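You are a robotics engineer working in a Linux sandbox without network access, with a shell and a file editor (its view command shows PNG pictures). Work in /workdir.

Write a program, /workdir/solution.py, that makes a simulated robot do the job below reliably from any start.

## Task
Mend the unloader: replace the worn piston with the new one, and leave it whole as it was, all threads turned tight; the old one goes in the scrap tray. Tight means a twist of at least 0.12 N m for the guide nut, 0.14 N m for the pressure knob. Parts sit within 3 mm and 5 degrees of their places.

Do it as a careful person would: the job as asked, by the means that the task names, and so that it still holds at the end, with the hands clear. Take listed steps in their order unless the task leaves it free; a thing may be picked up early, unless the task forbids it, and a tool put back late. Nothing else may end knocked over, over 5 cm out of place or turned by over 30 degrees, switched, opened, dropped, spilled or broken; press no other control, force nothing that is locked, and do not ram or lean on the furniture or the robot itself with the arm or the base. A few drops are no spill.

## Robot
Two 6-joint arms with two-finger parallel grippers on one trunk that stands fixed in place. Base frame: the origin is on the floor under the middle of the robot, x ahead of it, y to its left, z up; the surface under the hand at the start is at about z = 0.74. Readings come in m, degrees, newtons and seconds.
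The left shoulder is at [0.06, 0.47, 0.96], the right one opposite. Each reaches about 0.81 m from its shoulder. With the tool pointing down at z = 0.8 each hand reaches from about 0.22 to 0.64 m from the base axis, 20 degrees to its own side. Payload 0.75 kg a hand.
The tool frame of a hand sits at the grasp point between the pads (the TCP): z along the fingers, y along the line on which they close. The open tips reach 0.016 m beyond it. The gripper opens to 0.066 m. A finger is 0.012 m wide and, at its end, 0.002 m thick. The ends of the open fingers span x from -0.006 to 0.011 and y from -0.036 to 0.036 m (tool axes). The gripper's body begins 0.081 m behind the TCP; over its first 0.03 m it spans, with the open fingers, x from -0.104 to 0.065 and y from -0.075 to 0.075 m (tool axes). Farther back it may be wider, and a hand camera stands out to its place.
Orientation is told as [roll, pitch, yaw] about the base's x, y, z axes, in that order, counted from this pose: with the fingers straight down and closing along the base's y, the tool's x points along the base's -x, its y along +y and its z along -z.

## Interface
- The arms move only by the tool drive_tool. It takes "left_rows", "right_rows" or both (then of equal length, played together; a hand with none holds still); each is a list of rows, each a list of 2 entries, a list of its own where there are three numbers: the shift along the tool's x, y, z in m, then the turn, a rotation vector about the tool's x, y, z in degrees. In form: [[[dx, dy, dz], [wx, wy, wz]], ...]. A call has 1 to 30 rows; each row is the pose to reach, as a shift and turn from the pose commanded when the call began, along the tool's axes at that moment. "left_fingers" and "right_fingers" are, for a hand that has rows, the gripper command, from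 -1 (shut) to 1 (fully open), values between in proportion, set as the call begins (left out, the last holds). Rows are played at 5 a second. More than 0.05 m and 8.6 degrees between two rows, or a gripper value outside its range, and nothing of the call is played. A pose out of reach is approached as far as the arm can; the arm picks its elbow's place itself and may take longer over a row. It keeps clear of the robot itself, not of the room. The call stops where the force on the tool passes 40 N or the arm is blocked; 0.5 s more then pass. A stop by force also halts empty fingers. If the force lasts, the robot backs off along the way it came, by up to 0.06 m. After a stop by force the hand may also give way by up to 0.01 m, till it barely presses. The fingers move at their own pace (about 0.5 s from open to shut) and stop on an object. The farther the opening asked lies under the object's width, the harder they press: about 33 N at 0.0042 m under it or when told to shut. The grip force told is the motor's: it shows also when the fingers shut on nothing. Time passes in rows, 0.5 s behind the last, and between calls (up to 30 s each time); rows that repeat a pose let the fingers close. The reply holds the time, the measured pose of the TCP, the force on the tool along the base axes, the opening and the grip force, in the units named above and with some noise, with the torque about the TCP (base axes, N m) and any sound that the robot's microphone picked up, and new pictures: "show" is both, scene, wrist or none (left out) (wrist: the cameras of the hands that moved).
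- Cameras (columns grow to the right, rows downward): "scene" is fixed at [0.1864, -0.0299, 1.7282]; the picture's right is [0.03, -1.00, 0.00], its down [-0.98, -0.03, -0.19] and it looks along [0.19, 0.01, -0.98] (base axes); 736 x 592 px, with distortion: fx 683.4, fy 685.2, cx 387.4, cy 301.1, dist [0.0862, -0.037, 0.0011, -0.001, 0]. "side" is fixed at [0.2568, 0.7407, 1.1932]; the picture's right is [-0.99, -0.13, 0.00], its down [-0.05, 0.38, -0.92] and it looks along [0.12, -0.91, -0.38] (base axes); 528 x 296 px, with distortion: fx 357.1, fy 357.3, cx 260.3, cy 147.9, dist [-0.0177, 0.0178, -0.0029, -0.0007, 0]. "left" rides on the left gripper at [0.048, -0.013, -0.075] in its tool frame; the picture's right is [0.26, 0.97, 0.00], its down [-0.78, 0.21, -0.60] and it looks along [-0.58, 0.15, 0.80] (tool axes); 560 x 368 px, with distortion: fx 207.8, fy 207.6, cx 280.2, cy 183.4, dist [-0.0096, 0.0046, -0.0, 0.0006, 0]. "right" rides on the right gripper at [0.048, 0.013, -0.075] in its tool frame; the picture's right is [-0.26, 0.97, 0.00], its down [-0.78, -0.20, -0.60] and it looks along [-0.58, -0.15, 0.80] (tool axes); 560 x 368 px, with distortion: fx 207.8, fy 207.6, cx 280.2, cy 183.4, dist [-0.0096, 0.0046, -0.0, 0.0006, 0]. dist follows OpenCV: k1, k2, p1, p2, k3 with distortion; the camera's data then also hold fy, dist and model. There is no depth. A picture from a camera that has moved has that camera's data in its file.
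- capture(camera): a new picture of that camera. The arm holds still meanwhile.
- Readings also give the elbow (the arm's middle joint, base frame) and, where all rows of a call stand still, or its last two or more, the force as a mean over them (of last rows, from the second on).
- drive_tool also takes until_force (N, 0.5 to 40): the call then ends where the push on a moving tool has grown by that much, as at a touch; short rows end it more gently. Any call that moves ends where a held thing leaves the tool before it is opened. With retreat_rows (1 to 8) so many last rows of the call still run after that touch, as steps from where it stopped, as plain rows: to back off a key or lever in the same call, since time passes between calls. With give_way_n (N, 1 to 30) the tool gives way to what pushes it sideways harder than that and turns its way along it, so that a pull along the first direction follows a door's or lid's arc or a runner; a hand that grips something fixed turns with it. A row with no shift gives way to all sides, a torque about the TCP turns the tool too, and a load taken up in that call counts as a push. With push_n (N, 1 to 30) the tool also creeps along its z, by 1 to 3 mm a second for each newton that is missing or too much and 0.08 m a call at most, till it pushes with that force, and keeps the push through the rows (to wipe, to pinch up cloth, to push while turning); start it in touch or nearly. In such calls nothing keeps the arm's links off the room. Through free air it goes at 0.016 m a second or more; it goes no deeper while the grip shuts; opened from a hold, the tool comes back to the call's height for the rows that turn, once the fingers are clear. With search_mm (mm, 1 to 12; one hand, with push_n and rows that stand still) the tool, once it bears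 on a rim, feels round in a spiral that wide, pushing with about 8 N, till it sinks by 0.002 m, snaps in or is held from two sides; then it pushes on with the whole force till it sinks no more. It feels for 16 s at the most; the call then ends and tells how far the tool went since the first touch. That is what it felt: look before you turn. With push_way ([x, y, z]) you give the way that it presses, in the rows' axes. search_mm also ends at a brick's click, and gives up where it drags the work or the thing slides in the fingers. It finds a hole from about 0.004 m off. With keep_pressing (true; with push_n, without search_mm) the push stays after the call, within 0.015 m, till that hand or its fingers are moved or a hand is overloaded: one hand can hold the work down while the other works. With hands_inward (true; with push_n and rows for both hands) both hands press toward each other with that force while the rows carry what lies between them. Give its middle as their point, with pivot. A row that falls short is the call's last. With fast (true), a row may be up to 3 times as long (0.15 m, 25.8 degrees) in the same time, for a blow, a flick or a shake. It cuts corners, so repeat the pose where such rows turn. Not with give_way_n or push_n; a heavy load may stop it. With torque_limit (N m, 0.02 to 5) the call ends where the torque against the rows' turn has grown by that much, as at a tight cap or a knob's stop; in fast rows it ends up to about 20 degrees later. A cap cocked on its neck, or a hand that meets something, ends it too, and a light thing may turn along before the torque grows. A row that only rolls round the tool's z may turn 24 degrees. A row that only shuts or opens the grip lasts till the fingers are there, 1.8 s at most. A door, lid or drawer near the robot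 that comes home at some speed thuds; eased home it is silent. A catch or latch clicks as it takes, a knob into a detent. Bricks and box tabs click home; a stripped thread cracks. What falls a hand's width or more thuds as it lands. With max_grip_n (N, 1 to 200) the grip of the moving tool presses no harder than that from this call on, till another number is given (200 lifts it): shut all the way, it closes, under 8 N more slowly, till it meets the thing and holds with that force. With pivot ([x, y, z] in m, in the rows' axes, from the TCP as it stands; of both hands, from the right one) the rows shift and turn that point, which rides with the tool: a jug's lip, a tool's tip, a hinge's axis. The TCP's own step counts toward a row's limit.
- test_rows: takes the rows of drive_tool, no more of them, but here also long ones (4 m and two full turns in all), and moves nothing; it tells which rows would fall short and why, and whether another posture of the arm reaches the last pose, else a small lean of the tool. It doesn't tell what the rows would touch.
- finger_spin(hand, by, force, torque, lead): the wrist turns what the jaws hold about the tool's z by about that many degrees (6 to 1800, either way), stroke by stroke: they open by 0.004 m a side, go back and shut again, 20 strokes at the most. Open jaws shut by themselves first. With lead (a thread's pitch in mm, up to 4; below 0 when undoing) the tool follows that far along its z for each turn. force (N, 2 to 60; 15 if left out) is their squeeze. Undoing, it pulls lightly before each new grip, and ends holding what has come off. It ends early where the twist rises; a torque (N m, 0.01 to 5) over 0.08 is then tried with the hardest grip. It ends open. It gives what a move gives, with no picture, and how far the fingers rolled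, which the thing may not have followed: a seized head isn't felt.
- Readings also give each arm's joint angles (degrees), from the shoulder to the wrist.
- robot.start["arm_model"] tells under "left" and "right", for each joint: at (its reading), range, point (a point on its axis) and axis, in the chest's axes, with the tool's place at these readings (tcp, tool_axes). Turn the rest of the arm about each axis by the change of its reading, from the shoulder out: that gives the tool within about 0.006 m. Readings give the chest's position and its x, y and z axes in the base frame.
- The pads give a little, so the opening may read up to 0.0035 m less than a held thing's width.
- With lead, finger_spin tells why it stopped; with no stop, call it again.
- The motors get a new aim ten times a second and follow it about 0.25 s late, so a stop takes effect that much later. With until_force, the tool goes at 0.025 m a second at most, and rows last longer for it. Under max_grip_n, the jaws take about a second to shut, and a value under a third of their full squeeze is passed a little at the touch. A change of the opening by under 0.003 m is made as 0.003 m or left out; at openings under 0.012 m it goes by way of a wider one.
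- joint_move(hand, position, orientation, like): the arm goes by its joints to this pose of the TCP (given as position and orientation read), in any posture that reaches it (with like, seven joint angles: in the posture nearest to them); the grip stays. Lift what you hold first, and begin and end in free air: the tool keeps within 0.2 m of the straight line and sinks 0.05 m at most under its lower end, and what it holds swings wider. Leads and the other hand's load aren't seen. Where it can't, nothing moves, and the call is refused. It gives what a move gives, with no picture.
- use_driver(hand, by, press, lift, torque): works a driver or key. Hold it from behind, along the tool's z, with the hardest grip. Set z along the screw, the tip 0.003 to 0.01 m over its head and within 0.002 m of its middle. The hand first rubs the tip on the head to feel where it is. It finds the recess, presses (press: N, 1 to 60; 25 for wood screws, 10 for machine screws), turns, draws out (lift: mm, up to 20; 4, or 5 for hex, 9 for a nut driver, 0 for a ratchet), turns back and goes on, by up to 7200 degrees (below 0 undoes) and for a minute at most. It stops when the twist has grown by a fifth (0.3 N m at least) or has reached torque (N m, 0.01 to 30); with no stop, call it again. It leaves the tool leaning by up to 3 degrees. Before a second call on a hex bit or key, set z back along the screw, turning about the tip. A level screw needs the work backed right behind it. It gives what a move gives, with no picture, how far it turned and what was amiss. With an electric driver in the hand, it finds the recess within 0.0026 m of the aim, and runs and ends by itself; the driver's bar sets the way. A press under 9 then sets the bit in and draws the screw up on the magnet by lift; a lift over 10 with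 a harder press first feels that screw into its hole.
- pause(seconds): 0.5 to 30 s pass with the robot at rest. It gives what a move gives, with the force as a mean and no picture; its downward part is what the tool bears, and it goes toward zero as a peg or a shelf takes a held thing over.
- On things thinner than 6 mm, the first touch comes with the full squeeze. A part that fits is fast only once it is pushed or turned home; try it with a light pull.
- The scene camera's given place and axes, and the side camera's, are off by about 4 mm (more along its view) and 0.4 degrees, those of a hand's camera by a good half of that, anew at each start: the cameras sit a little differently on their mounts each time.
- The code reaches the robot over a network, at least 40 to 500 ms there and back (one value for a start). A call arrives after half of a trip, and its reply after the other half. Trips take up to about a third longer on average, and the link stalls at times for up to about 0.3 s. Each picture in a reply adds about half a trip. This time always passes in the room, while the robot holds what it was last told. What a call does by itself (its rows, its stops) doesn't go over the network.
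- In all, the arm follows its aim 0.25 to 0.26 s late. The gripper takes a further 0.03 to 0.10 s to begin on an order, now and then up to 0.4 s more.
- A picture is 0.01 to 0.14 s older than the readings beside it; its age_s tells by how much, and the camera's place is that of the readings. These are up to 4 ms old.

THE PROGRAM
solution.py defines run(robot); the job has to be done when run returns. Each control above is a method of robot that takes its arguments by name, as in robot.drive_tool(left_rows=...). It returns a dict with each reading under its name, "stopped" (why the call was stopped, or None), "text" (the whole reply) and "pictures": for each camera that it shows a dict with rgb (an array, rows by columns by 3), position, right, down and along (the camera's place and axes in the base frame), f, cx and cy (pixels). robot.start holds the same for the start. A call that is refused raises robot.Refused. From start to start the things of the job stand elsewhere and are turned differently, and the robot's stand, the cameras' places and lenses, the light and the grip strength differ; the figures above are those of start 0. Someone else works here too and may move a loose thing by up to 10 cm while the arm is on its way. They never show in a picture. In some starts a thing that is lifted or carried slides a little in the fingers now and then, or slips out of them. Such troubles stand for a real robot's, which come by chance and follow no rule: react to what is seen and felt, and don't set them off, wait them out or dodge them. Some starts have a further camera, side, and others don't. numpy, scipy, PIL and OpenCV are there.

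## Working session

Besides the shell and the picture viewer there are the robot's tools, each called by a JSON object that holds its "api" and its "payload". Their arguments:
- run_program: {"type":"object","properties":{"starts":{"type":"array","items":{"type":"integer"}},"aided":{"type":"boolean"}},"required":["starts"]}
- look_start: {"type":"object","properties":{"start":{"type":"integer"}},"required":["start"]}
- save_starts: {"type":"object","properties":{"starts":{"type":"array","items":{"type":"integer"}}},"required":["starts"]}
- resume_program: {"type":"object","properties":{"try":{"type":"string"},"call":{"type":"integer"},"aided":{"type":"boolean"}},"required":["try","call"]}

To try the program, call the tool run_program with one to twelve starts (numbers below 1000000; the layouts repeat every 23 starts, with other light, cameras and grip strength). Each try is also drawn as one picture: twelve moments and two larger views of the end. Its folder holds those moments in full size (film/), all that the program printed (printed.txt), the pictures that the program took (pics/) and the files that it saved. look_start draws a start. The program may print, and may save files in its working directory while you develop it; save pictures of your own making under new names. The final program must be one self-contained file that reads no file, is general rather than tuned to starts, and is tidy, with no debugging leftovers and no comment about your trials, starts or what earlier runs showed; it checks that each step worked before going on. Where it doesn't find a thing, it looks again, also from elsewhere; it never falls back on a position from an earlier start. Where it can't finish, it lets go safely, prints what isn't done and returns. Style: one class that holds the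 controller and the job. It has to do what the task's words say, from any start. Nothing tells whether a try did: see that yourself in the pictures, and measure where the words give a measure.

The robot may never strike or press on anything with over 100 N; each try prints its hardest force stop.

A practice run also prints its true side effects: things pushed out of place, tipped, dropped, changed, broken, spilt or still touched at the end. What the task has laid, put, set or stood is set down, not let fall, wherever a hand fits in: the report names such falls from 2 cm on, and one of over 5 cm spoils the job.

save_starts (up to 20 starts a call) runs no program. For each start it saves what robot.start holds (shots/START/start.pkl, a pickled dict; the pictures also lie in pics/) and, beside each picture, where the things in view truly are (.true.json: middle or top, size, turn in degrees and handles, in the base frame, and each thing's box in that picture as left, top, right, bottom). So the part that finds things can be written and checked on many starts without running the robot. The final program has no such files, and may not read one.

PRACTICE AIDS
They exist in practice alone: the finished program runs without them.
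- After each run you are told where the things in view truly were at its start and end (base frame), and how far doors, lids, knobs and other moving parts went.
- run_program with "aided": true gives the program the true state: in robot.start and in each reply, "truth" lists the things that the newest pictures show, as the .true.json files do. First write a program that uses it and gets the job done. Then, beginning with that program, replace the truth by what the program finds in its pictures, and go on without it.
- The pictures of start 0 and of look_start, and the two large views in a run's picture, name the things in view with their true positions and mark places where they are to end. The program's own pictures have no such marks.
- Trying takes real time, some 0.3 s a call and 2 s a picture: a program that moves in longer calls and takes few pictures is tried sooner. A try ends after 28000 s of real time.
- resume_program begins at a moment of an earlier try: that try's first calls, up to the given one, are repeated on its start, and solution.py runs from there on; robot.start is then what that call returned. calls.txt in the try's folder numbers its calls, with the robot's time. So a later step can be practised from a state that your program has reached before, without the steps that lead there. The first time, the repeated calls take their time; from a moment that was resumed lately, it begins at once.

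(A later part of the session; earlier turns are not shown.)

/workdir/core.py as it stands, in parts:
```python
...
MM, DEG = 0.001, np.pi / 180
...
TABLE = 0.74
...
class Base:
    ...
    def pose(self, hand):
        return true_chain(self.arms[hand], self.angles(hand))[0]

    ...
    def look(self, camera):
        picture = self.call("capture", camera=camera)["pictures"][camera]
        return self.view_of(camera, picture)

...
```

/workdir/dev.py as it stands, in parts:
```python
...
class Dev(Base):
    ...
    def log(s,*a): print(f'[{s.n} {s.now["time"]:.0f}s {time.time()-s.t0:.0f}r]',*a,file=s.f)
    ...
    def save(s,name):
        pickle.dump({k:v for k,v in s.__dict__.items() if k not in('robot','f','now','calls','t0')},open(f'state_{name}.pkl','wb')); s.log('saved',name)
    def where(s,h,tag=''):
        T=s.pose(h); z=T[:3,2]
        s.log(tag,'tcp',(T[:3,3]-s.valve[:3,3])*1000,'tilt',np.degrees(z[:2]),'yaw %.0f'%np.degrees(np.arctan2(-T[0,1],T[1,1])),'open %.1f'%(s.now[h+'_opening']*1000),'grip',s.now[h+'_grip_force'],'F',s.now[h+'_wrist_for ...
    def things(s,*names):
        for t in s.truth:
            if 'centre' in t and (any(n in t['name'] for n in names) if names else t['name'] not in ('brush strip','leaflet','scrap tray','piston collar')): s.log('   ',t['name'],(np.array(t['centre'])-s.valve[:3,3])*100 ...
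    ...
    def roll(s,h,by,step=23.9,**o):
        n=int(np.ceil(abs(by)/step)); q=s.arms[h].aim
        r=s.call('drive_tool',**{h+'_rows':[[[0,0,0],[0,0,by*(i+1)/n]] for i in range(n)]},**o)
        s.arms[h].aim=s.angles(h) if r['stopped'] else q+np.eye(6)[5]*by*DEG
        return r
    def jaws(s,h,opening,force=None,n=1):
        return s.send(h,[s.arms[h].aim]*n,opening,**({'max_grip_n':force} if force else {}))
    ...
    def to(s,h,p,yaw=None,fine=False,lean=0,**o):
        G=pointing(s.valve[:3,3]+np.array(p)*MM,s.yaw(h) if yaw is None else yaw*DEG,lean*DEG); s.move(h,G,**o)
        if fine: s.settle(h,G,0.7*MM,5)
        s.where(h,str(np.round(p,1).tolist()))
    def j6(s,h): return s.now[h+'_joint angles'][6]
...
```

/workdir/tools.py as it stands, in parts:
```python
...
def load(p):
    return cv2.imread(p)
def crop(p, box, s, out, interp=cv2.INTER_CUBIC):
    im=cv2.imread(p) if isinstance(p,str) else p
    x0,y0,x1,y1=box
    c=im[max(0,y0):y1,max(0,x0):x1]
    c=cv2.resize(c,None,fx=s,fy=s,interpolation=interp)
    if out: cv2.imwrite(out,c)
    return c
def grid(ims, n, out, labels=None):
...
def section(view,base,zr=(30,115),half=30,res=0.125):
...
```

```bash
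cd /workdir; cut -c1-200 runs/014_start0/dev.txt | grep -v collar; python - <<'EOF'
from tools import *
V,valve=pickle.load(open('runs/013_start0/views_new.pkl','rb'))
k=valve[:3,3]
ims=[section(v,k+[-.108,-.080,0],(-10,75),25) for v in V[1:]]+[section(V[2],k+[-.059,-.088,0],(-10,75),25)]
B,_=pickle.load(open('runs/013_start0/views_bore.pkl','rb'))
ims+=[crop(B[0].rgb[...,::-1].copy(),(230,60,330,180),5,None)]
grid(ims,4,'v/a.png')
EOF
```

```text
[312 438s 7r] [0.0, 0.0, 126.6] tcp [  0.    -0.12 127.1 ] tilt [ 0.2  -0.18] yaw 45 open 8.8 grip 33.0 F [-5.3, -4.1, -1.6] M [0.15, -0.1, -0.02] elbow 53
[313 441s 10r] [0.0, 0.0, 114.6] tcp [ -0.68  -0.26 114.04] tilt [-0.14  0.02] yaw 45 open 8.8 grip 32.9 F [-6.6, -6.5, -2.0] M [0.19, -0.15, 0.02] elbow 54
[314 442s 12r] [0.0, 0.0, 106.6] tcp [ -0.22   0.44 107.53] tilt [ 0.07 -0.04] yaw 45 open 8.8 grip 32.7 F [-10.1, -10.0, -1.8] M [0.19, -0.09, -0.02] elbow 55
[315 444s 15r] [0.0, 0.0, 101.6] tcp [ -0.58   0.17 101.21] tilt [-0.24 -0.2 ] yaw 45 open 8.8 grip 32.9 F [-6.5, -7.0, -1.5] M [0.18, -0.1, 0.0] elbow 55
[316 446s 17r] [0.0, 0.0, 96.6] tcp [-0.21  0.04 97.44] tilt [-0.02  0.02] yaw 45 open 8.8 grip 33.1 F [-5.7, -4.4, -0.3] M [0.18, -0.12, 0.01] elbow 56
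[317 448s 19r] [0.0, 0.0, 92.6] tcp [ 0.31  0.36 97.37] tilt [0.15 0.26] yaw 45 open 8.8 grip 33.3 F [0.0, -0.4, 5.8] M [-0.21, 0.23, -0.03] elbow 56
[318 448s 20r]     new piston [ 0.  0. 72.] [0.017, 0.017, 0.064] yaw -167.0 tilt 0 [0.78, 0.844]
[319 450s 23r] [0.0, 0.0, 98.6] tcp [-0.3   0.1  97.86] tilt [ 0.13 -0.06] yaw 45 open 8.8 grip 33.2 F [-5.7, -6.1, -1.9] M [0.17, -0.2, 0.0] elbow 56
[321 453s 26r] [0, 0, 135] tcp [ -1.72  -1.37 132.63] tilt [-0.22 -0.14] yaw 45 open 29.8 grip 0.1 F [-0.2, -0.8, -0.9] M [0.12, -0.1, 0.0] elbow 53
[322 453s 27r]     new piston [ 0.  0. 72.] [0.017, 0.017, 0.064] yaw -167.0 tilt 0 [0.78, 0.844]
[324 457s 30r] [-59, -88, 135] tcp [-57.4  -88.68 136.94] tilt [0.29 0.33] yaw 46 open 39.8 grip 0.1 F [3.4, 2.9, -0.6] M [-0.13, 0.09, 0.02] elbow 91
[325 459s 32r] [-59, -88, 60] tcp [-58.23 -88.73  61.35] tilt [-0.03 -0.05] yaw 46 open 39.8 grip 0.1 F [-4.1, -4.4, 0.1] M [0.14, -0.17, 0.04] elbow 94
[332 469s 40r] [-59, -88, 23] tcp [-59.19 -87.07  22.86] tilt [0.05 0.05] yaw 46 open 39.8 grip 0.1 F [0.2, -0.1, 0.3] M [-0.11, 0.11, -0.01] elbow 95
[333 470s 40r] shut tcp [-58.68 -86.58  22.88] tilt [0.19 0.19] yaw 46 open 23.2 grip 33.4 F [2.3, 1.7, 0.5] M [-0.15, 0.15, 0.0] elbow 95
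[334 470s 42r]     guide nut [-60. -87.   9.] [0.024, 0.028, 0.017] yaw -104.0 tilt 0 [0.74, 0.757]
[335 472s 44r] [-59, -88, 140] tcp [-60.34 -87.55 137.24] tilt [-0.14  0.04] yaw 46 open 23.2 grip 32.5 F [-1.7, -2.2, -1.7] M [0.03, -0.12, 0.03] elbow 91
[336 472s 46r]     guide nut [-61. -88. 123.] [0.024, 0.028, 0.017] yaw -104.0 tilt 1 [0.854, 0.872]
[342 482s 56r] [0.0, 0.0, 132.9] tcp [ -0.86  -0.71 132.13] tilt [-0.26 -0.12] yaw 46 open 23.2 grip 33.0 F [-0.6, -0.8, -1.6] M [0.08, -0.06, 0.02] elbow 53
[343 482s 57r]     guide nut [ -2.  -2. 119.] [0.024, 0.028, 0.017] yaw -104.0 tilt 1 [0.85, 0.867]
[343 482s 57r] saved j
[343 482s 57r] --- 0 45
[345 485s 61r] [0.0, 0.0, 130.9] tcp [ -0.46  -0.12 132.24] tilt [-0.12  0.04] yaw 46 open 23.2 grip 32.6 F [-8.2, -8.4, -2.2] M [0.15, -0.1, 0.01] elbow 53
[346 487s 64r] [0.0, 0.0, 118.9] tcp [  0.06   0.36 118.17] tilt [0.08 0.17] yaw 46 open 23.2 grip 32.5 F [0.4, 0.1, -1.4] M [0.16, -0.15, -0.02] elbow 54
[347 487s 65r]     new piston [ 0.  0. 72.] [0.017, 0.017, 0.064] yaw -167.0 tilt 0 [0.78, 0.844]
[347 487s 65r]     guide nut [  0.  -1. 105.] [0.024, 0.028, 0.017] yaw -104.0 tilt 0 [0.836, 0.853]
[348 489s 66r] [0.0, 0.0, 134.9] tcp [  0.25  -0.62 133.93] tilt [-0.07 -0.06] yaw 46 open 23.2 grip 32.9 F [-1.1, -0.6, -1.8] M [0.02, -0.08, -0.03] elbow 52
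[348 489s 66r] --- 1.5 45
[354 497s 74r] [1.1, 1.1, 130.9] tcp [  1.63   0.78 131.74] tilt [0.01 0.03] yaw 46 open 23.2 grip 32.8 F [-9.1, -9.8, -2.3] M [0.19, -0.14, 0.04] elbow 52
[355 499s 77r] [1.1, 1.1, 118.9] tcp [  0.34   0.43 116.93] tilt [-0.09 -0.07] yaw 46 open 23.2 grip 33.2 F [-7.3, -8.1, -2.3] M [0.16, -0.11, 0.02] elbow 54
[356 499s 78r]     new piston [ 0.  0. 72.] [0.017, 0.017, 0.064] yaw -167.0 tilt 1 [0.78, 0.844]
[356 499s 78r]     guide nut [  0.  -1. 103.] [0.024, 0.028, 0.017] yaw -104.0 tilt 0 [0.835, 0.852]
[357 501s 80r] [1.1, 1.1, 134.9] tcp [  0.17   0.03 130.6 ] tilt [-0.07 -0.2 ] yaw 46 open 23.2 grip 32.8 F [-0.4, -2.0, -2.4] M [0.12, -0.09, -0.02] elbow 52
[357 501s 80r] --- 1.5 135
[362 508s 88r] [-1.1, 1.1, 130.9] tcp [ -0.79   1.68 131.15] tilt [0.08 0.1 ] yaw 46 open 23.2 grip 32.8 F [2.0, 1.5, 0.9] M [-0.15, 0.17, -0.02] elbow 53
[363 511s 91r] [-1.1, 1.1, 118.9] tcp [ -0.57   1.55 119.27] tilt [0.05 0.07] yaw 46 open 23.2 grip 33.0 F [-3.5, -3.4, -0.4] M [0.04, -0.07, -0.01] elbow 54
[364 511s 92r]     new piston [ 0.  0. 72.] [0.017, 0.017, 0.064] yaw -167.0 tilt 1 [0.78, 0.844]
[364 511s 92r]     guide nut [ -1.   0. 106.] [0.024, 0.028, 0.017] yaw -104.0 tilt 0 [0.837, 0.854]
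[365 512s 94r] [-1.1, 1.1, 134.9] tcp [ -0.48   1.67 137.72] tilt [-0.11 -0.09] yaw 46 open 23.2 grip 33.1 F [-9.1, -10.1, -2.0] M [0.2, -0.14, 0.05] elbow 51
[365 512s 94r] --- 1.5 225
[371 521s 104r] [-1.1, -1.1, 130.9] tcp [ -0.49  -1.05 130.34] tilt [0.03 0.04] yaw 46 open 23.2 grip 32.8 F [-7.4, -8.4, -1.6] M [0.14, -0.13, 0.03] elbow 54
[372 523s 106r] [-1.1, -1.1, 118.9] tcp [ -1.27  -0.84 119.05] tilt [-0.02 -0.03] yaw 46 open 23.2 grip 33.4 F [3.2, 2.7, 0.3] M [-0.05, 0.02, 0.02] elbow 55
[373 523s 107r]     new piston [-1. -1. 72.] [0.017, 0.017, 0.064] yaw -167.0 tilt 3 [0.78, 0.845]
[373 523s 107r]     guide nut [ -2.  -2. 105.] [0.024, 0.028, 0.017] yaw -104.0 tilt 0 [0.837, 0.854]
[374 525s 109r] [-1.1, -1.1, 134.9] tcp [ -2.14  -1.77 132.85] tilt [-0.09 -0.09] yaw 46 open 23.2 grip 33.3 F [1.7, 3.1, -1.8] M [0.16, -0.14, 0.02] elbow 54
[374 525s 109r] --- 1.5 315
[375 526s 111r] [1.1, -1.1, 130.9] tcp [  0.7   -1.57 130.75] tilt [0.04 0.06] yaw 46 open 23.2 grip 33.4 F [-0.3, 0.8, -1.1] M [0.11, -0.13, 0.0] elbow 53
[376 528s 114r] [1.1, -1.1, 118.9] tcp [  2.25   0.09 126.  ] tilt [0.42 0.44] yaw 46 open 23.2 grip 32.6 F [-7.0, -6.7, 4.2] M [0.19, -0.09, 0.02] elbow 54
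[377 528s 115r]     new piston [ 1.  1. 72.] [0.017, 0.017, 0.064] yaw -167.0 tilt 3 [0.78, 0.845]
[377 528s 115r]     guide nut [  1.  -1. 113.] [0.024, 0.028, 0.017] yaw -104.0 tilt 0 [0.844, 0.861]
[378 530s 117r] [1.1, -1.1, 134.9] tcp [  1.62  -0.44 132.94] tilt [0.02 0.03] yaw 46 open 23.2 grip 33.2 F [2.1, 1.6, -1.8] M [0.03, -0.05, 0.0] elbow 52
[378 530s 117r] --- 3 45
[382 536s 123r] [2.1, 2.1, 130.9] tcp [  1.93   1.69 131.41] tilt [-0.04 -0.03] yaw 46 open 23.2 grip 33.2 F [-2.0, -1.8, -1.4] M [0.03, 0.02, 0.01] elbow 51
[383 538s 126r] [2.1, 2.1, 118.9] tcp [  3.19   3.   117.62] tilt [0.01 0.03] yaw 46 open 23.2 grip 32.9 F [5.3, 5.0, 0.0] M [-0.19, 0.17, -0.02] elbow 52
[384 538s 128r]     new piston [ 1.  1. 72.] [0.017, 0.017, 0.064] yaw -168.0 tilt 3 [0.78, 0.845]
[384 538s 128r]     guide nut [  2.   2. 104.] [0.024, 0.028, 0.017] yaw -104.0 tilt 0 [0.836, 0.853]
[385 540s 130r] [2.1, 2.1, 134.9] tcp [  2.13   2.03 138.14] tilt [-0.01  0.03] yaw 46 open 23.2 grip 33.4 F [-9.6, -9.7, -2.2] M [0.17, -0.09, 0.01] elbow 50
[385 540s 130r] --- 3 135
[388 544s 135r] [-2.1, 2.1, 130.9] tcp [ -2.12   2.79 129.84] tilt [ 0.06 -0.  ] yaw 46 open 23.2 grip 33.1 F [1.9, 2.6, -0.3] M [-0.15, 0.15, -0.05] elbow 53
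[389 546s 137r] [-2.1, 2.1, 118.9] tcp [  0.01   4.31 126.11] tilt [0.75 0.67] yaw 46 open 23.2 grip 33.4 F [8.4, 9.1, 9.0] M [-0.11, 0.18, -0.03] elbow 53
[390 546s 138r]     new piston [ 0.  0. 72.] [0.017, 0.017, 0.064] yaw -168.0 tilt 2 [0.78, 0.844]
[390 546s 138r]     guide nut [ -1.   3. 113.] [0.024, 0.028, 0.017] yaw -104.0 tilt 1 [0.844, 0.861]
[391 548s 140r] [-2.1, 2.1, 134.9] tcp [ -1.48   4.09 135.49] tilt [0.1  0.29] yaw 46 open 23.2 grip 33.8 F [0.9, 1.8, 0.4] M [0.11, 0.01, -0.02] elbow 52
[391 548s 140r] --- 3 225
[395 554s 147r] [-2.1, -2.1, 130.9] tcp [ -2.45  -2.47 131.14] tilt [0.01 0.  ] yaw 46 open 23.2 grip 33.4 F [5.0, 4.4, 0.9] M [-0.17, 0.15, 0.05] elbow 54
[396 556s 150r] [-2.1, -2.1, 118.9] tcp [ -1.3   -0.93 125.92] tilt [0.47 0.43] yaw 46 open 23.2 grip 32.7 F [-2.9, -3.5, 3.5] M [0.22, -0.14, 0.02] elbow 55
[397 556s 151r]     new piston [ 0.  1. 72.] [0.017, 0.017, 0.064] yaw -168.0 tilt 2 [0.78, 0.845]
[397 556s 151r]     guide nut [ -2.  -2. 113.] [0.024, 0.028, 0.017] yaw -104.0 tilt 0 [0.844, 0.861]
[398 558s 153r] [-2.1, -2.1, 134.9] tcp [ -1.86  -1.54 136.76] tilt [ 0.01 -0.02] yaw 46 open 23.2 grip 32.8 F [1.2, 1.0, 1.0] M [-0.17, 0.18, -0.01] elbow 53
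[398 558s 153r] --- 3 315
[401 562s 158r] [2.1, -2.1, 130.9] tcp [  2.07  -1.83 131.5 ] tilt [ 0.24 -0.01] yaw 46 open 23.2 grip 32.8 F [5.8, 6.8, 0.7] M [-0.22, 0.07, 0.03] elbow 53
[402 564s 160r] [2.1, -2.1, 118.9] tcp [  0.7   -1.55 120.17] tilt [0.01 0.25] yaw 46 open 23.2 grip 32.5 F [-3.9, -4.6, -2.0] M [0.11, -0.23, 0.02] elbow 54
[403 564s 162r]     new piston [ 0. -1. 72.] [0.017, 0.017, 0.064] yaw -169.0 tilt 3 [0.78, 0.845]
[403 564s 162r]     guide nut [  0.  -3. 107.] [0.024, 0.028, 0.017] yaw -104.0 tilt 0 [0.838, 0.855]
[404 566s 163r] [2.1, -2.1, 134.9] tcp [  2.9   -2.41 135.82] tilt [0.18 0.04] yaw 46 open 23.2 grip 33.7 F [7.9, 7.7, 0.6] M [-0.13, 0.12, 0.03] elbow 52
[404 566s 163r] saved k
```

View /workdir/v/a.png

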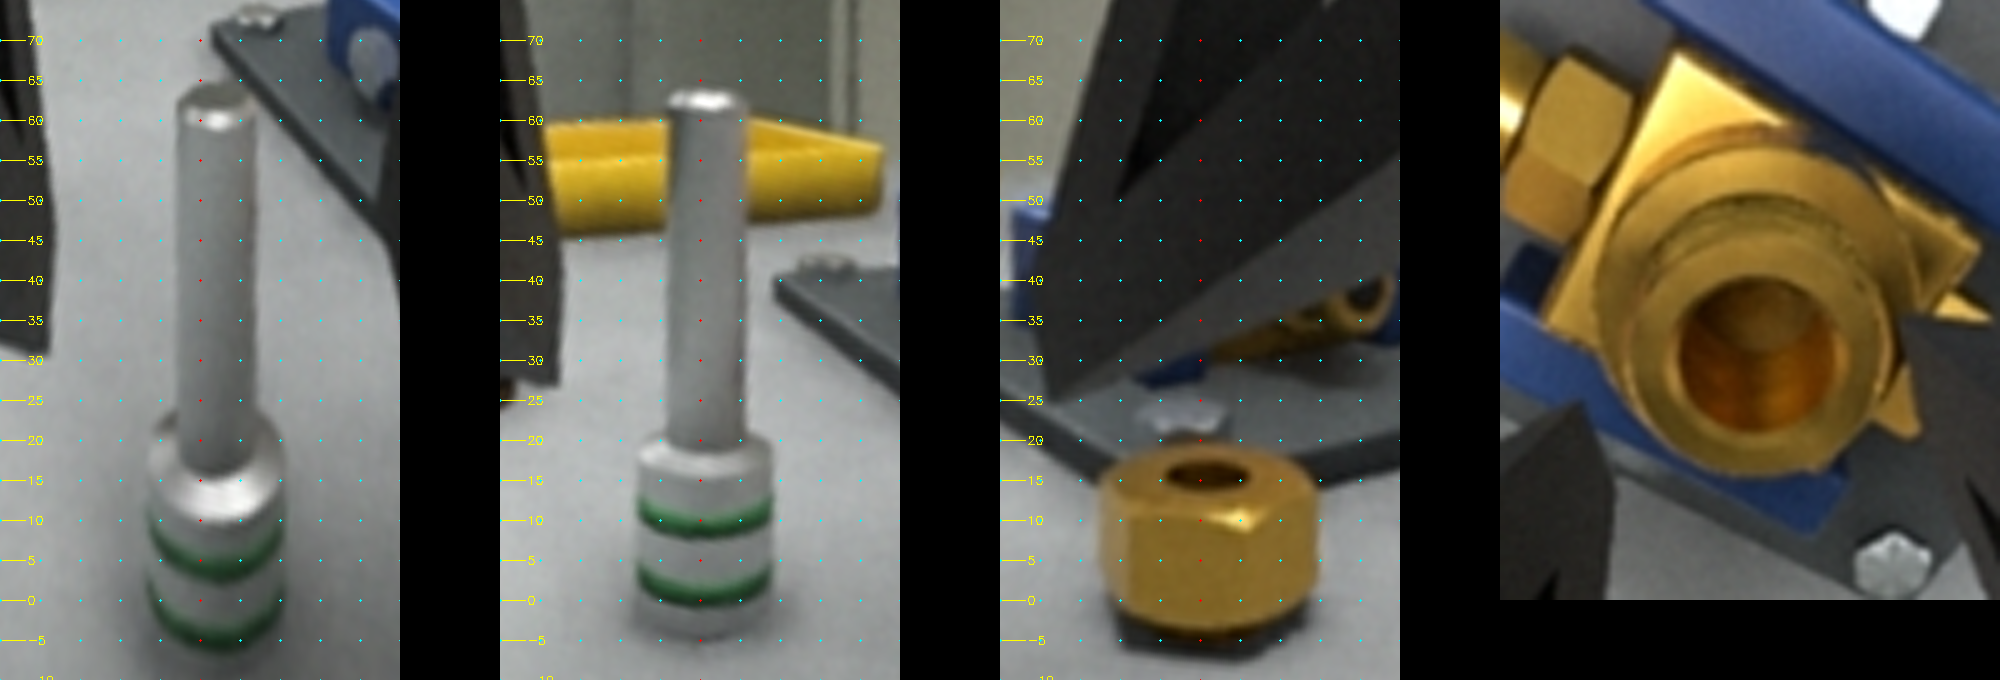

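```bash
cd /workdir; cat > solution.py <<'EOF'
import sys; sys.path.insert(0,'/workdir')
from dev import *
def run(robot):
    s=Dev(robot,'/workdir/runs/014_start0/state_k.pkl'); h='right'; k=s.valve[:3,3]; z0=22.9
    s.to(h,[1,-1,z0+108],46,True); s.to(h,[1,-1,z0+96],46,pace=0.004,free=False)
    if s.pose(h)[2,3]-TABLE>(z0+100)*MM: return
    s.to(h,[0.5,0.5,z0+76],46,pace=0.005,free=False); s.roll(h,-165-s.j6(h)); s.where(h)
    s.to(h,[0.5,0.5,z0+68],pace=0.004,free=False); s.to(h,[0.5,0.5,z0+62],pace=0.004,free=False); s.look(h); s.things('nut','new'); s.save('l')
    for i in range(6):
        j=s.j6(h); r=s.roll(h,300,torque_limit=0.08); s.where(h,'rolled %.0f'%(s.j6(h)-j)); s.look(h); s.things('nut')
        if r['stopped']: break
        z=(s.pose(h)[2,3]-TABLE)*1000; s.to(h,[0.5,0.5,z],free=False)
        s.jaws(h,0.040); s.roll(h,-300); s.to(h,[0,0,z],None,True); s.jaws(h,0,20); s.where(h,'shut')
    s.save('m')
    for i in range(12):
        s.roll(h,2); s.where(h,'j6 %.1f aim %.1f'%(s.j6(h),s.arms[h].aim[5]/DEG))
        if abs(s.now[h+'_wrist_torque'][2])>0.35: break
    s.look(h); s.things('nut')
EOF
```

```text
(no output)
```

{"api": "resume_program", "payload": {"try": "014_start0", "call": 404, "aided": true}}

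```text
start 0: the program ran to its end; ended at 638 s after 43 calls; force stops 0; side effects: ul guide is still touched; picture: runs/015_start0/film.png
truly, at the start (base frame, m): new piston middle [0.332, -0.15, 0.772], turned -164.0 degrees; pressure knob middle [0.44, -0.07, 0.825], turned -90.0 degrees; scrap tray top [0.385, 0.146, 0.744], turned -81.0 degrees; scrap tray middle [0.385, 0.146, 0.753], turned -81.0 degrees; piston collar middle [0.38, -0.235, 0.747], turned -90.0 degrees; brush strip middle [0.41, -0.412, 0.758], turned 0.0 degrees; brush strip middle [0.41, -0.462, 0.758], turned 0.0 degrees; brush strip middle [0.41, -0.512, 0.758], turned 0.0 degrees; leaflet middle [0.699, -0.127, 0.873], turned -98.0 degrees; brush strip middle [0.41, -0.562, 0.758], turned 0.0 degrees
truly, at the end (base frame, m): new piston middle [0.44, -0.07, 0.812], turned -168.0 degrees; valve spring middle [0.431, -0.171, 0.756], turned -90.0 degrees; guide nut middle [0.44, -0.07, 0.811], turned 60.0 degrees; pressure knob middle [0.482, -0.209, 0.773], turned -146.0 degrees; worn piston middle [0.309, -0.066, 0.772], turned -91.0 degrees; scrap tray top [0.385, 0.146, 0.744], turned -81.0 degrees; piston collar middle [0.38, -0.235, 0.747], turned -90.0 degrees; scrap tray middle [0.385, 0.146, 0.753], turned -81.0 degrees; leaflet middle [0.699, -0.127, 0.873], turned -98.0 degrees; brush strip middle [0.41, -0.412, 0.758], turned 0.0 degrees; brush strip middle [0.41, -0.462, 0.758], turned 0.0 degrees; brush strip middle [0.41, -0.512, 0.758], turned 0.0 degrees
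```

```bash
cd /workdir; cut -c1-300 runs/015_start0/dev.txt | grep -v collar
```

```text
[410 574s 11r] [1.0, -1.0, 130.9] tcp [  2.54   0.45 135.03] tilt [0.31 0.2 ] yaw 46 open 23.2 grip 32.7 F [-0.4, -0.2, -1.3] M [0.08, -0.13, 0.0] elbow 52
[411 577s 15r] [1.0, -1.0, 118.9] tcp [  0.7   -0.74 120.96] tilt [0.11 0.27] yaw 46 open 23.2 grip 33.0 F [3.9, 3.6, 0.7] M [-0.14, 0.16, 0.0] elbow 54
[412 579s 18r] [0.5, 0.5, 98.9] tcp [  0.2    0.26 100.28] tilt [0.23 0.23] yaw 46 open 23.2 grip 33.3 F [5.2, 3.9, -0.2] M [-0.15, 0.08, 0.04] elbow 56
[413 582s 21r]  tcp [  0.47   0.89 102.36] tilt [0.18 0.26] yaw -149 open 23.2 grip 32.9 F [-2.2, -3.5, 0.2] M [-0.07, 0.06, -0.02] elbow 55
[414 584s 24r] [0.5, 0.5, 90.9] tcp [ 0.71  1.35 92.88] tilt [0.32 0.37] yaw -149 open 23.2 grip 32.9 F [6.6, 5.9, 0.7] M [-0.16, 0.12, -0.01] elbow 56
[415 586s 27r] [0.5, 0.5, 84.9] tcp [ 0.58  1.05 87.07] tilt [0.24 0.3 ] yaw -149 open 23.2 grip 33.2 F [3.8, 4.5, 3.3] M [-0.13, 0.19, -0.05] elbow 56
[416 586s 28r]     new piston [ 0.  0. 72.] [0.017, 0.017, 0.064] yaw -168.0 tilt 0 [0.78, 0.844]
[416 586s 28r]     guide nut [ 0.  0. 74.] [0.024, 0.028, 0.017] yaw 61.0 tilt 0 [0.805, 0.822]
[416 586s 28r] saved l
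[417 591s 35r] rolled 299 tcp [ 0.2   1.21 86.44] tilt [0.24 0.16] yaw -88 open 23.2 grip 33.6 F [1.3, 1.1, -0.1] M [-0.17, 0.13, 0.06] elbow 56
[418 591s 37r]     guide nut [ 0.  0. 73.] [0.024, 0.028, 0.017] yaw 122.0 tilt 0 [0.804, 0.821]
[419 592s 39r] [0.5, 0.5, 86.4] tcp [ 0.17  1.19 86.44] tilt [0.12 0.08] yaw -88 open 23.2 grip 32.9 F [-8.8, -9.4, -5.2] M [0.21, -0.34, -0.04] elbow 56
[422 599s 45r] [0.0, 0.0, 86.4] tcp [-0.19  0.62 85.64] tilt [0.13 0.  ] yaw -149 open 40.0 grip 0.0 F [8.4, 8.6, -0.1] M [-0.1, 0.15, -0.01] elbow 56
[423 600s 47r] shut tcp [-0.34  0.59 85.64] tilt [0.05 0.06] yaw -148 open 23.2 grip 17.8 F [5.6, 6.6, -0.2] M [-0.02, 0.32, -0.01] elbow 56
[424 606s 54r] rolled 300 tcp [ 0.12  0.13 84.67] tilt [0.22 0.12] yaw -88 open 23.2 grip 18.0 F [1.6, 2.6, -0.4] M [-0.12, -0.13, 0.04] elbow 57
[425 606s 56r]     guide nut [ 0.  0. 72.] [0.024, 0.028, 0.017] yaw -178.0 tilt 0 [0.803, 0.82]
[426 607s 58r] [0.5, 0.5, 84.7] tcp [ 0.29  0.2  84.74] tilt [-0.06 -0.05] yaw -88 open 23.2 grip 18.3 F [-4.2, -2.9, 0.0] M [-0.13, -0.18, -0.03] elbow 56
[429 614s 64r] [0.0, 0.0, 84.7] tcp [ 0.17  0.28 83.74] tilt [0.02 0.1 ] yaw -148 open 40.2 grip 0.0 F [7.9, 8.9, 0.0] M [-0.14, 0.2, -0.04] elbow 57
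[430 615s 65r] shut tcp [-0.49  0.1  83.54] tilt [-0.05 -0.  ] yaw -148 open 23.2 grip 17.7 F [3.4, 4.8, 0.1] M [-0.09, 0.1, -0.02] elbow 57
[431 620s 71r] rolled 300 tcp [ 0.2  -0.2  83.11] tilt [ 0.03 -0.13] yaw -88 open 23.2 grip 17.8 F [-4.3, -5.4, -2.4] M [0.13, -0.31, 0.08] elbow 56
[432 620s 72r]     guide nut [ 0.  0. 71.] [0.024, 0.028, 0.017] yaw -118.0 tilt 0 [0.803, 0.82]
[433 622s 74r] [0.5, 0.5, 83.1] tcp [ 0.36 -0.2  83.02] tilt [-0.03 -0.04] yaw -88 open 23.2 grip 18.5 F [0.4, 1.3, 1.4] M [-0.16, -0.09, 0.01] elbow 56
[436 627s 80r] [0.0, 0.0, 83.1] tcp [ 0.25  0.45 83.82] tilt [0.01 0.03] yaw -148 open 40.2 grip 0.1 F [0.4, 0.7, 0.4] M [0.06, -0.04, -0.05] elbow 56
[437 629s 81r] shut tcp [ 0.22  0.71 83.37] tilt [0.07 0.15] yaw -148 open 23.2 grip 19.7 F [-3.3, -3.0, 0.1] M [0.19, -0.16, 0.02] elbow 56
[438 631s 84r] drive_tool {'torque_limit': 0.08} >> stopped in row 10 (right hand): the torque grew by the amount asked; the commanded pose is now the measured one
[438 631s 84r] rolled 175 tcp [-0.74  0.2  82.61] tilt [ 0.01 -0.11] yaw 37 open 23.6 grip 15.4 F [-0.4, -0.7, 1.6] M [-0.05, -0.02, -0.21] elbow 57
[439 631s 85r]     guide nut [ 0.  0. 71.] [0.024, 0.028, 0.017] yaw 66.0 tilt 0 [0.802, 0.819]
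[439 631s 85r] saved m
[440 632s 87r] j6 9.8 aim 11.9 tcp [-0.74  0.21 82.71] tilt [ 0.02 -0.12] yaw 37 open 23.4 grip 18.5 F [-8.4, -7.7, -0.3] M [0.18, -0.18, 0.07] elbow 57
[441 633s 88r] j6 10.9 aim 13.9 tcp [-0.73  0.21 82.72] tilt [-0.03 -0.13] yaw 36 open 23.2 grip 18.5 F [-8.9, -10.0, -0.5] M [0.18, -0.16, 0.23] elbow 56
[442 634s 89r] j6 12.6 aim 15.9 tcp [-0.64  0.07 82.62] tilt [ 0.21 -0.01] yaw 34 open 23.2 grip 19.4 F [2.9, 2.3, 3.3] M [0.15, -0.09, 0.22] elbow 57
[443 635s 90r] j6 14.5 aim 17.9 tcp [-0.74  0.07 82.73] tilt [ 0.15 -0.04] yaw 32 open 23.2 grip 19.4 F [-7.8, -9.6, -0.1] M [0.24, -0.18, 0.25] elbow 57
[444 636s 92r] j6 16.5 aim 19.9 tcp [-0.73  0.09 82.73] tilt [ 0.15 -0.02] yaw 30 open 23.2 grip 18.2 F [-5.6, -5.7, -0.3] M [0.17, -0.14, 0.31] elbow 57
[445 636s 93r] j6 18.1 aim 21.9 tcp [-0.83  0.08 82.74] tilt [ 0.12 -0.09] yaw 28 open 23.4 grip 19.3 F [-9.2, -10.2, 0.7] M [0.19, -0.13, 0.29] elbow 57
[446 637s 94r] j6 20.0 aim 23.9 tcp [-1.01 -0.09 82.71] tilt [ 0.04 -0.14] yaw 27 open 23.6 grip 19.2 F [-4.6, -6.3, 0.1] M [0.24, -0.11, 0.38] elbow 57
[447 637s 95r]     guide nut [ 0.  0. 71.] [0.024, 0.028, 0.017] yaw 60.0 tilt 0 [0.802, 0.819]
```

```bash
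cd /workdir; cat > solution.py <<'EOF'
import sys; sys.path.insert(0,'/workdir')
from dev import *
def run(robot):
    s=Dev(robot,'/workdir/runs/015_start0/state_m.pkl'); h='right'; k=s.valve[:3,3]
    s.roll(h,6); s.where(h); s.roll(h,-4); s.jaws(h,0.04); s.to(h,[0,0,135]); s.to(h,[-9,-101,135],45); s.to(h,[-9,-101,60],45); s.look(h); s.things('spring')
    s.to(h,[-9,-101,27],45,True,pace=0.01); s.jaws(h,0,15); s.where(h,'shut'); s.look(h)
    z0=(s.pose(h)[2,3]-TABLE)*1000
    s.to(h,[-9,-101,145]); s.to(h,[0,0,z0+110],45); s.look(h); s.things('spring')
    for r,a in ((2,45),(2,135),(3,225),(3,315),(0,0)):
        x,y=r*np.cos(a*DEG),r*np.sin(a*DEG); s.log('---',r,a)
        s.to(h,[x,y,z0+108],46,True); s.to(h,[x,y,z0+96],46,pace=0.004,free=False); s.look(h); s.things('spring')
        if r: s.to(h,[x,y,z0+112],46)
    s.to(h,[0,0,z0+77],46,pace=0.005,free=False); s.jaws(h,0.04); s.to(h,[0,0,140]); s.jaws(h,0.064); s.look(h); s.things('spring')
    s.to(h,[42,-139,140],45); s.to(h,[42,-139,100],45); s.look(h); s.things('knob'); s.to(h,[42,-139,45],45,True,pace=0.015); s.jaws(h,0,25); s.where(h,'shut'); s.look(h)
    z0=(s.pose(h)[2,3]-TABLE)*1000
    s.to(h,[42,-139,z0+120]); s.to(h,[0,0,z0+118],45); s.look(h); s.things('knob'); s.save('n')
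    for r,a in ((3,45),(3,135),(0,0)):
        x,y=r*np.cos(a*DEG),r*np.sin(a*DEG); s.log('---',r,a)
        s.to(h,[x,y,z0+116],46,True)
        for z in (95,72,60,55): s.to(h,[x,y,z0+z],46,pace=0.006,free=False)
        s.look(h); s.things('knob')
        if r: s.to(h,[x,y,z0+116],46)
    s.save('o')
    z=z0+58
    for i in range(8):
        s.to(h,[0,0,z],free=False); s.jaws(h,0.054); s.roll(h,-165-s.j6(h)); s.to(h,[0,0,z],None,True); s.jaws(h,0,20); s.where(h,'shut')
        j=s.j6(h); r=s.roll(h,330,torque_limit=0.08); s.where(h,'rolled %.0f'%(s.j6(h)-j)); s.look(h); s.things('knob')
        if r['stopped']: break
        z=(s.pose(h)[2,3]-TABLE)*1000
    s.save('p'); s.jaws(h,0,200)
    for i in range(30):
        s.roll(h,3); s.where(h,'j6 %.1f aim %.1f'%(s.j6(h),s.arms[h].aim[5]/DEG))
        if i%5==4: s.look(h); s.things('knob')
EOF
```

```text
(no output)
```

{"api": "resume_program", "payload": {"try": "015_start0", "call": 439, "aided": true}}

```text
start 0: the program ran to its end; ended at 860 s after 164 calls; force stops 0; side effects: ul knob is still touched; picture: runs/016_start0/film.png
truly, at the start (base frame, m): new piston middle [0.332, -0.15, 0.772], turned -164.0 degrees; pressure knob middle [0.44, -0.07, 0.825], turned -90.0 degrees; scrap tray top [0.385, 0.146, 0.744], turned -81.0 degrees; scrap tray middle [0.385, 0.146, 0.753], turned -81.0 degrees; piston collar middle [0.38, -0.235, 0.747], turned -90.0 degrees; brush strip middle [0.41, -0.412, 0.758], turned 0.0 degrees; brush strip middle [0.41, -0.462, 0.758], turned 0.0 degrees; brush strip middle [0.41, -0.512, 0.758], turned 0.0 degrees; leaflet middle [0.699, -0.127, 0.873], turned -98.0 degrees; brush strip middle [0.41, -0.562, 0.758], turned 0.0 degrees
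truly, at the end (base frame, m): new piston middle [0.44, -0.07, 0.812], turned -169.0 degrees; valve spring middle [0.44, -0.069, 0.835], turned -88.0 degrees; guide nut middle [0.44, -0.07, 0.811], turned 64.0 degrees; pressure knob middle [0.44, -0.07, 0.825], turned -149.0 degrees; worn piston middle [0.309, -0.066, 0.772], turned -91.0 degrees; scrap tray top [0.385, 0.146, 0.744], turned -81.0 degrees; piston collar middle [0.38, -0.235, 0.747], turned -90.0 degrees; scrap tray middle [0.385, 0.146, 0.753], turned -81.0 degrees; leaflet middle [0.699, -0.127, 0.873], turned -98.0 degrees; brush strip middle [0.41, -0.412, 0.758], turned 0.0 degrees; brush strip middle [0.41, -0.462, 0.758], turned 0.0 degrees; brush strip middle [0.41, -0.512, 0.758], turned 0.0 degrees
```

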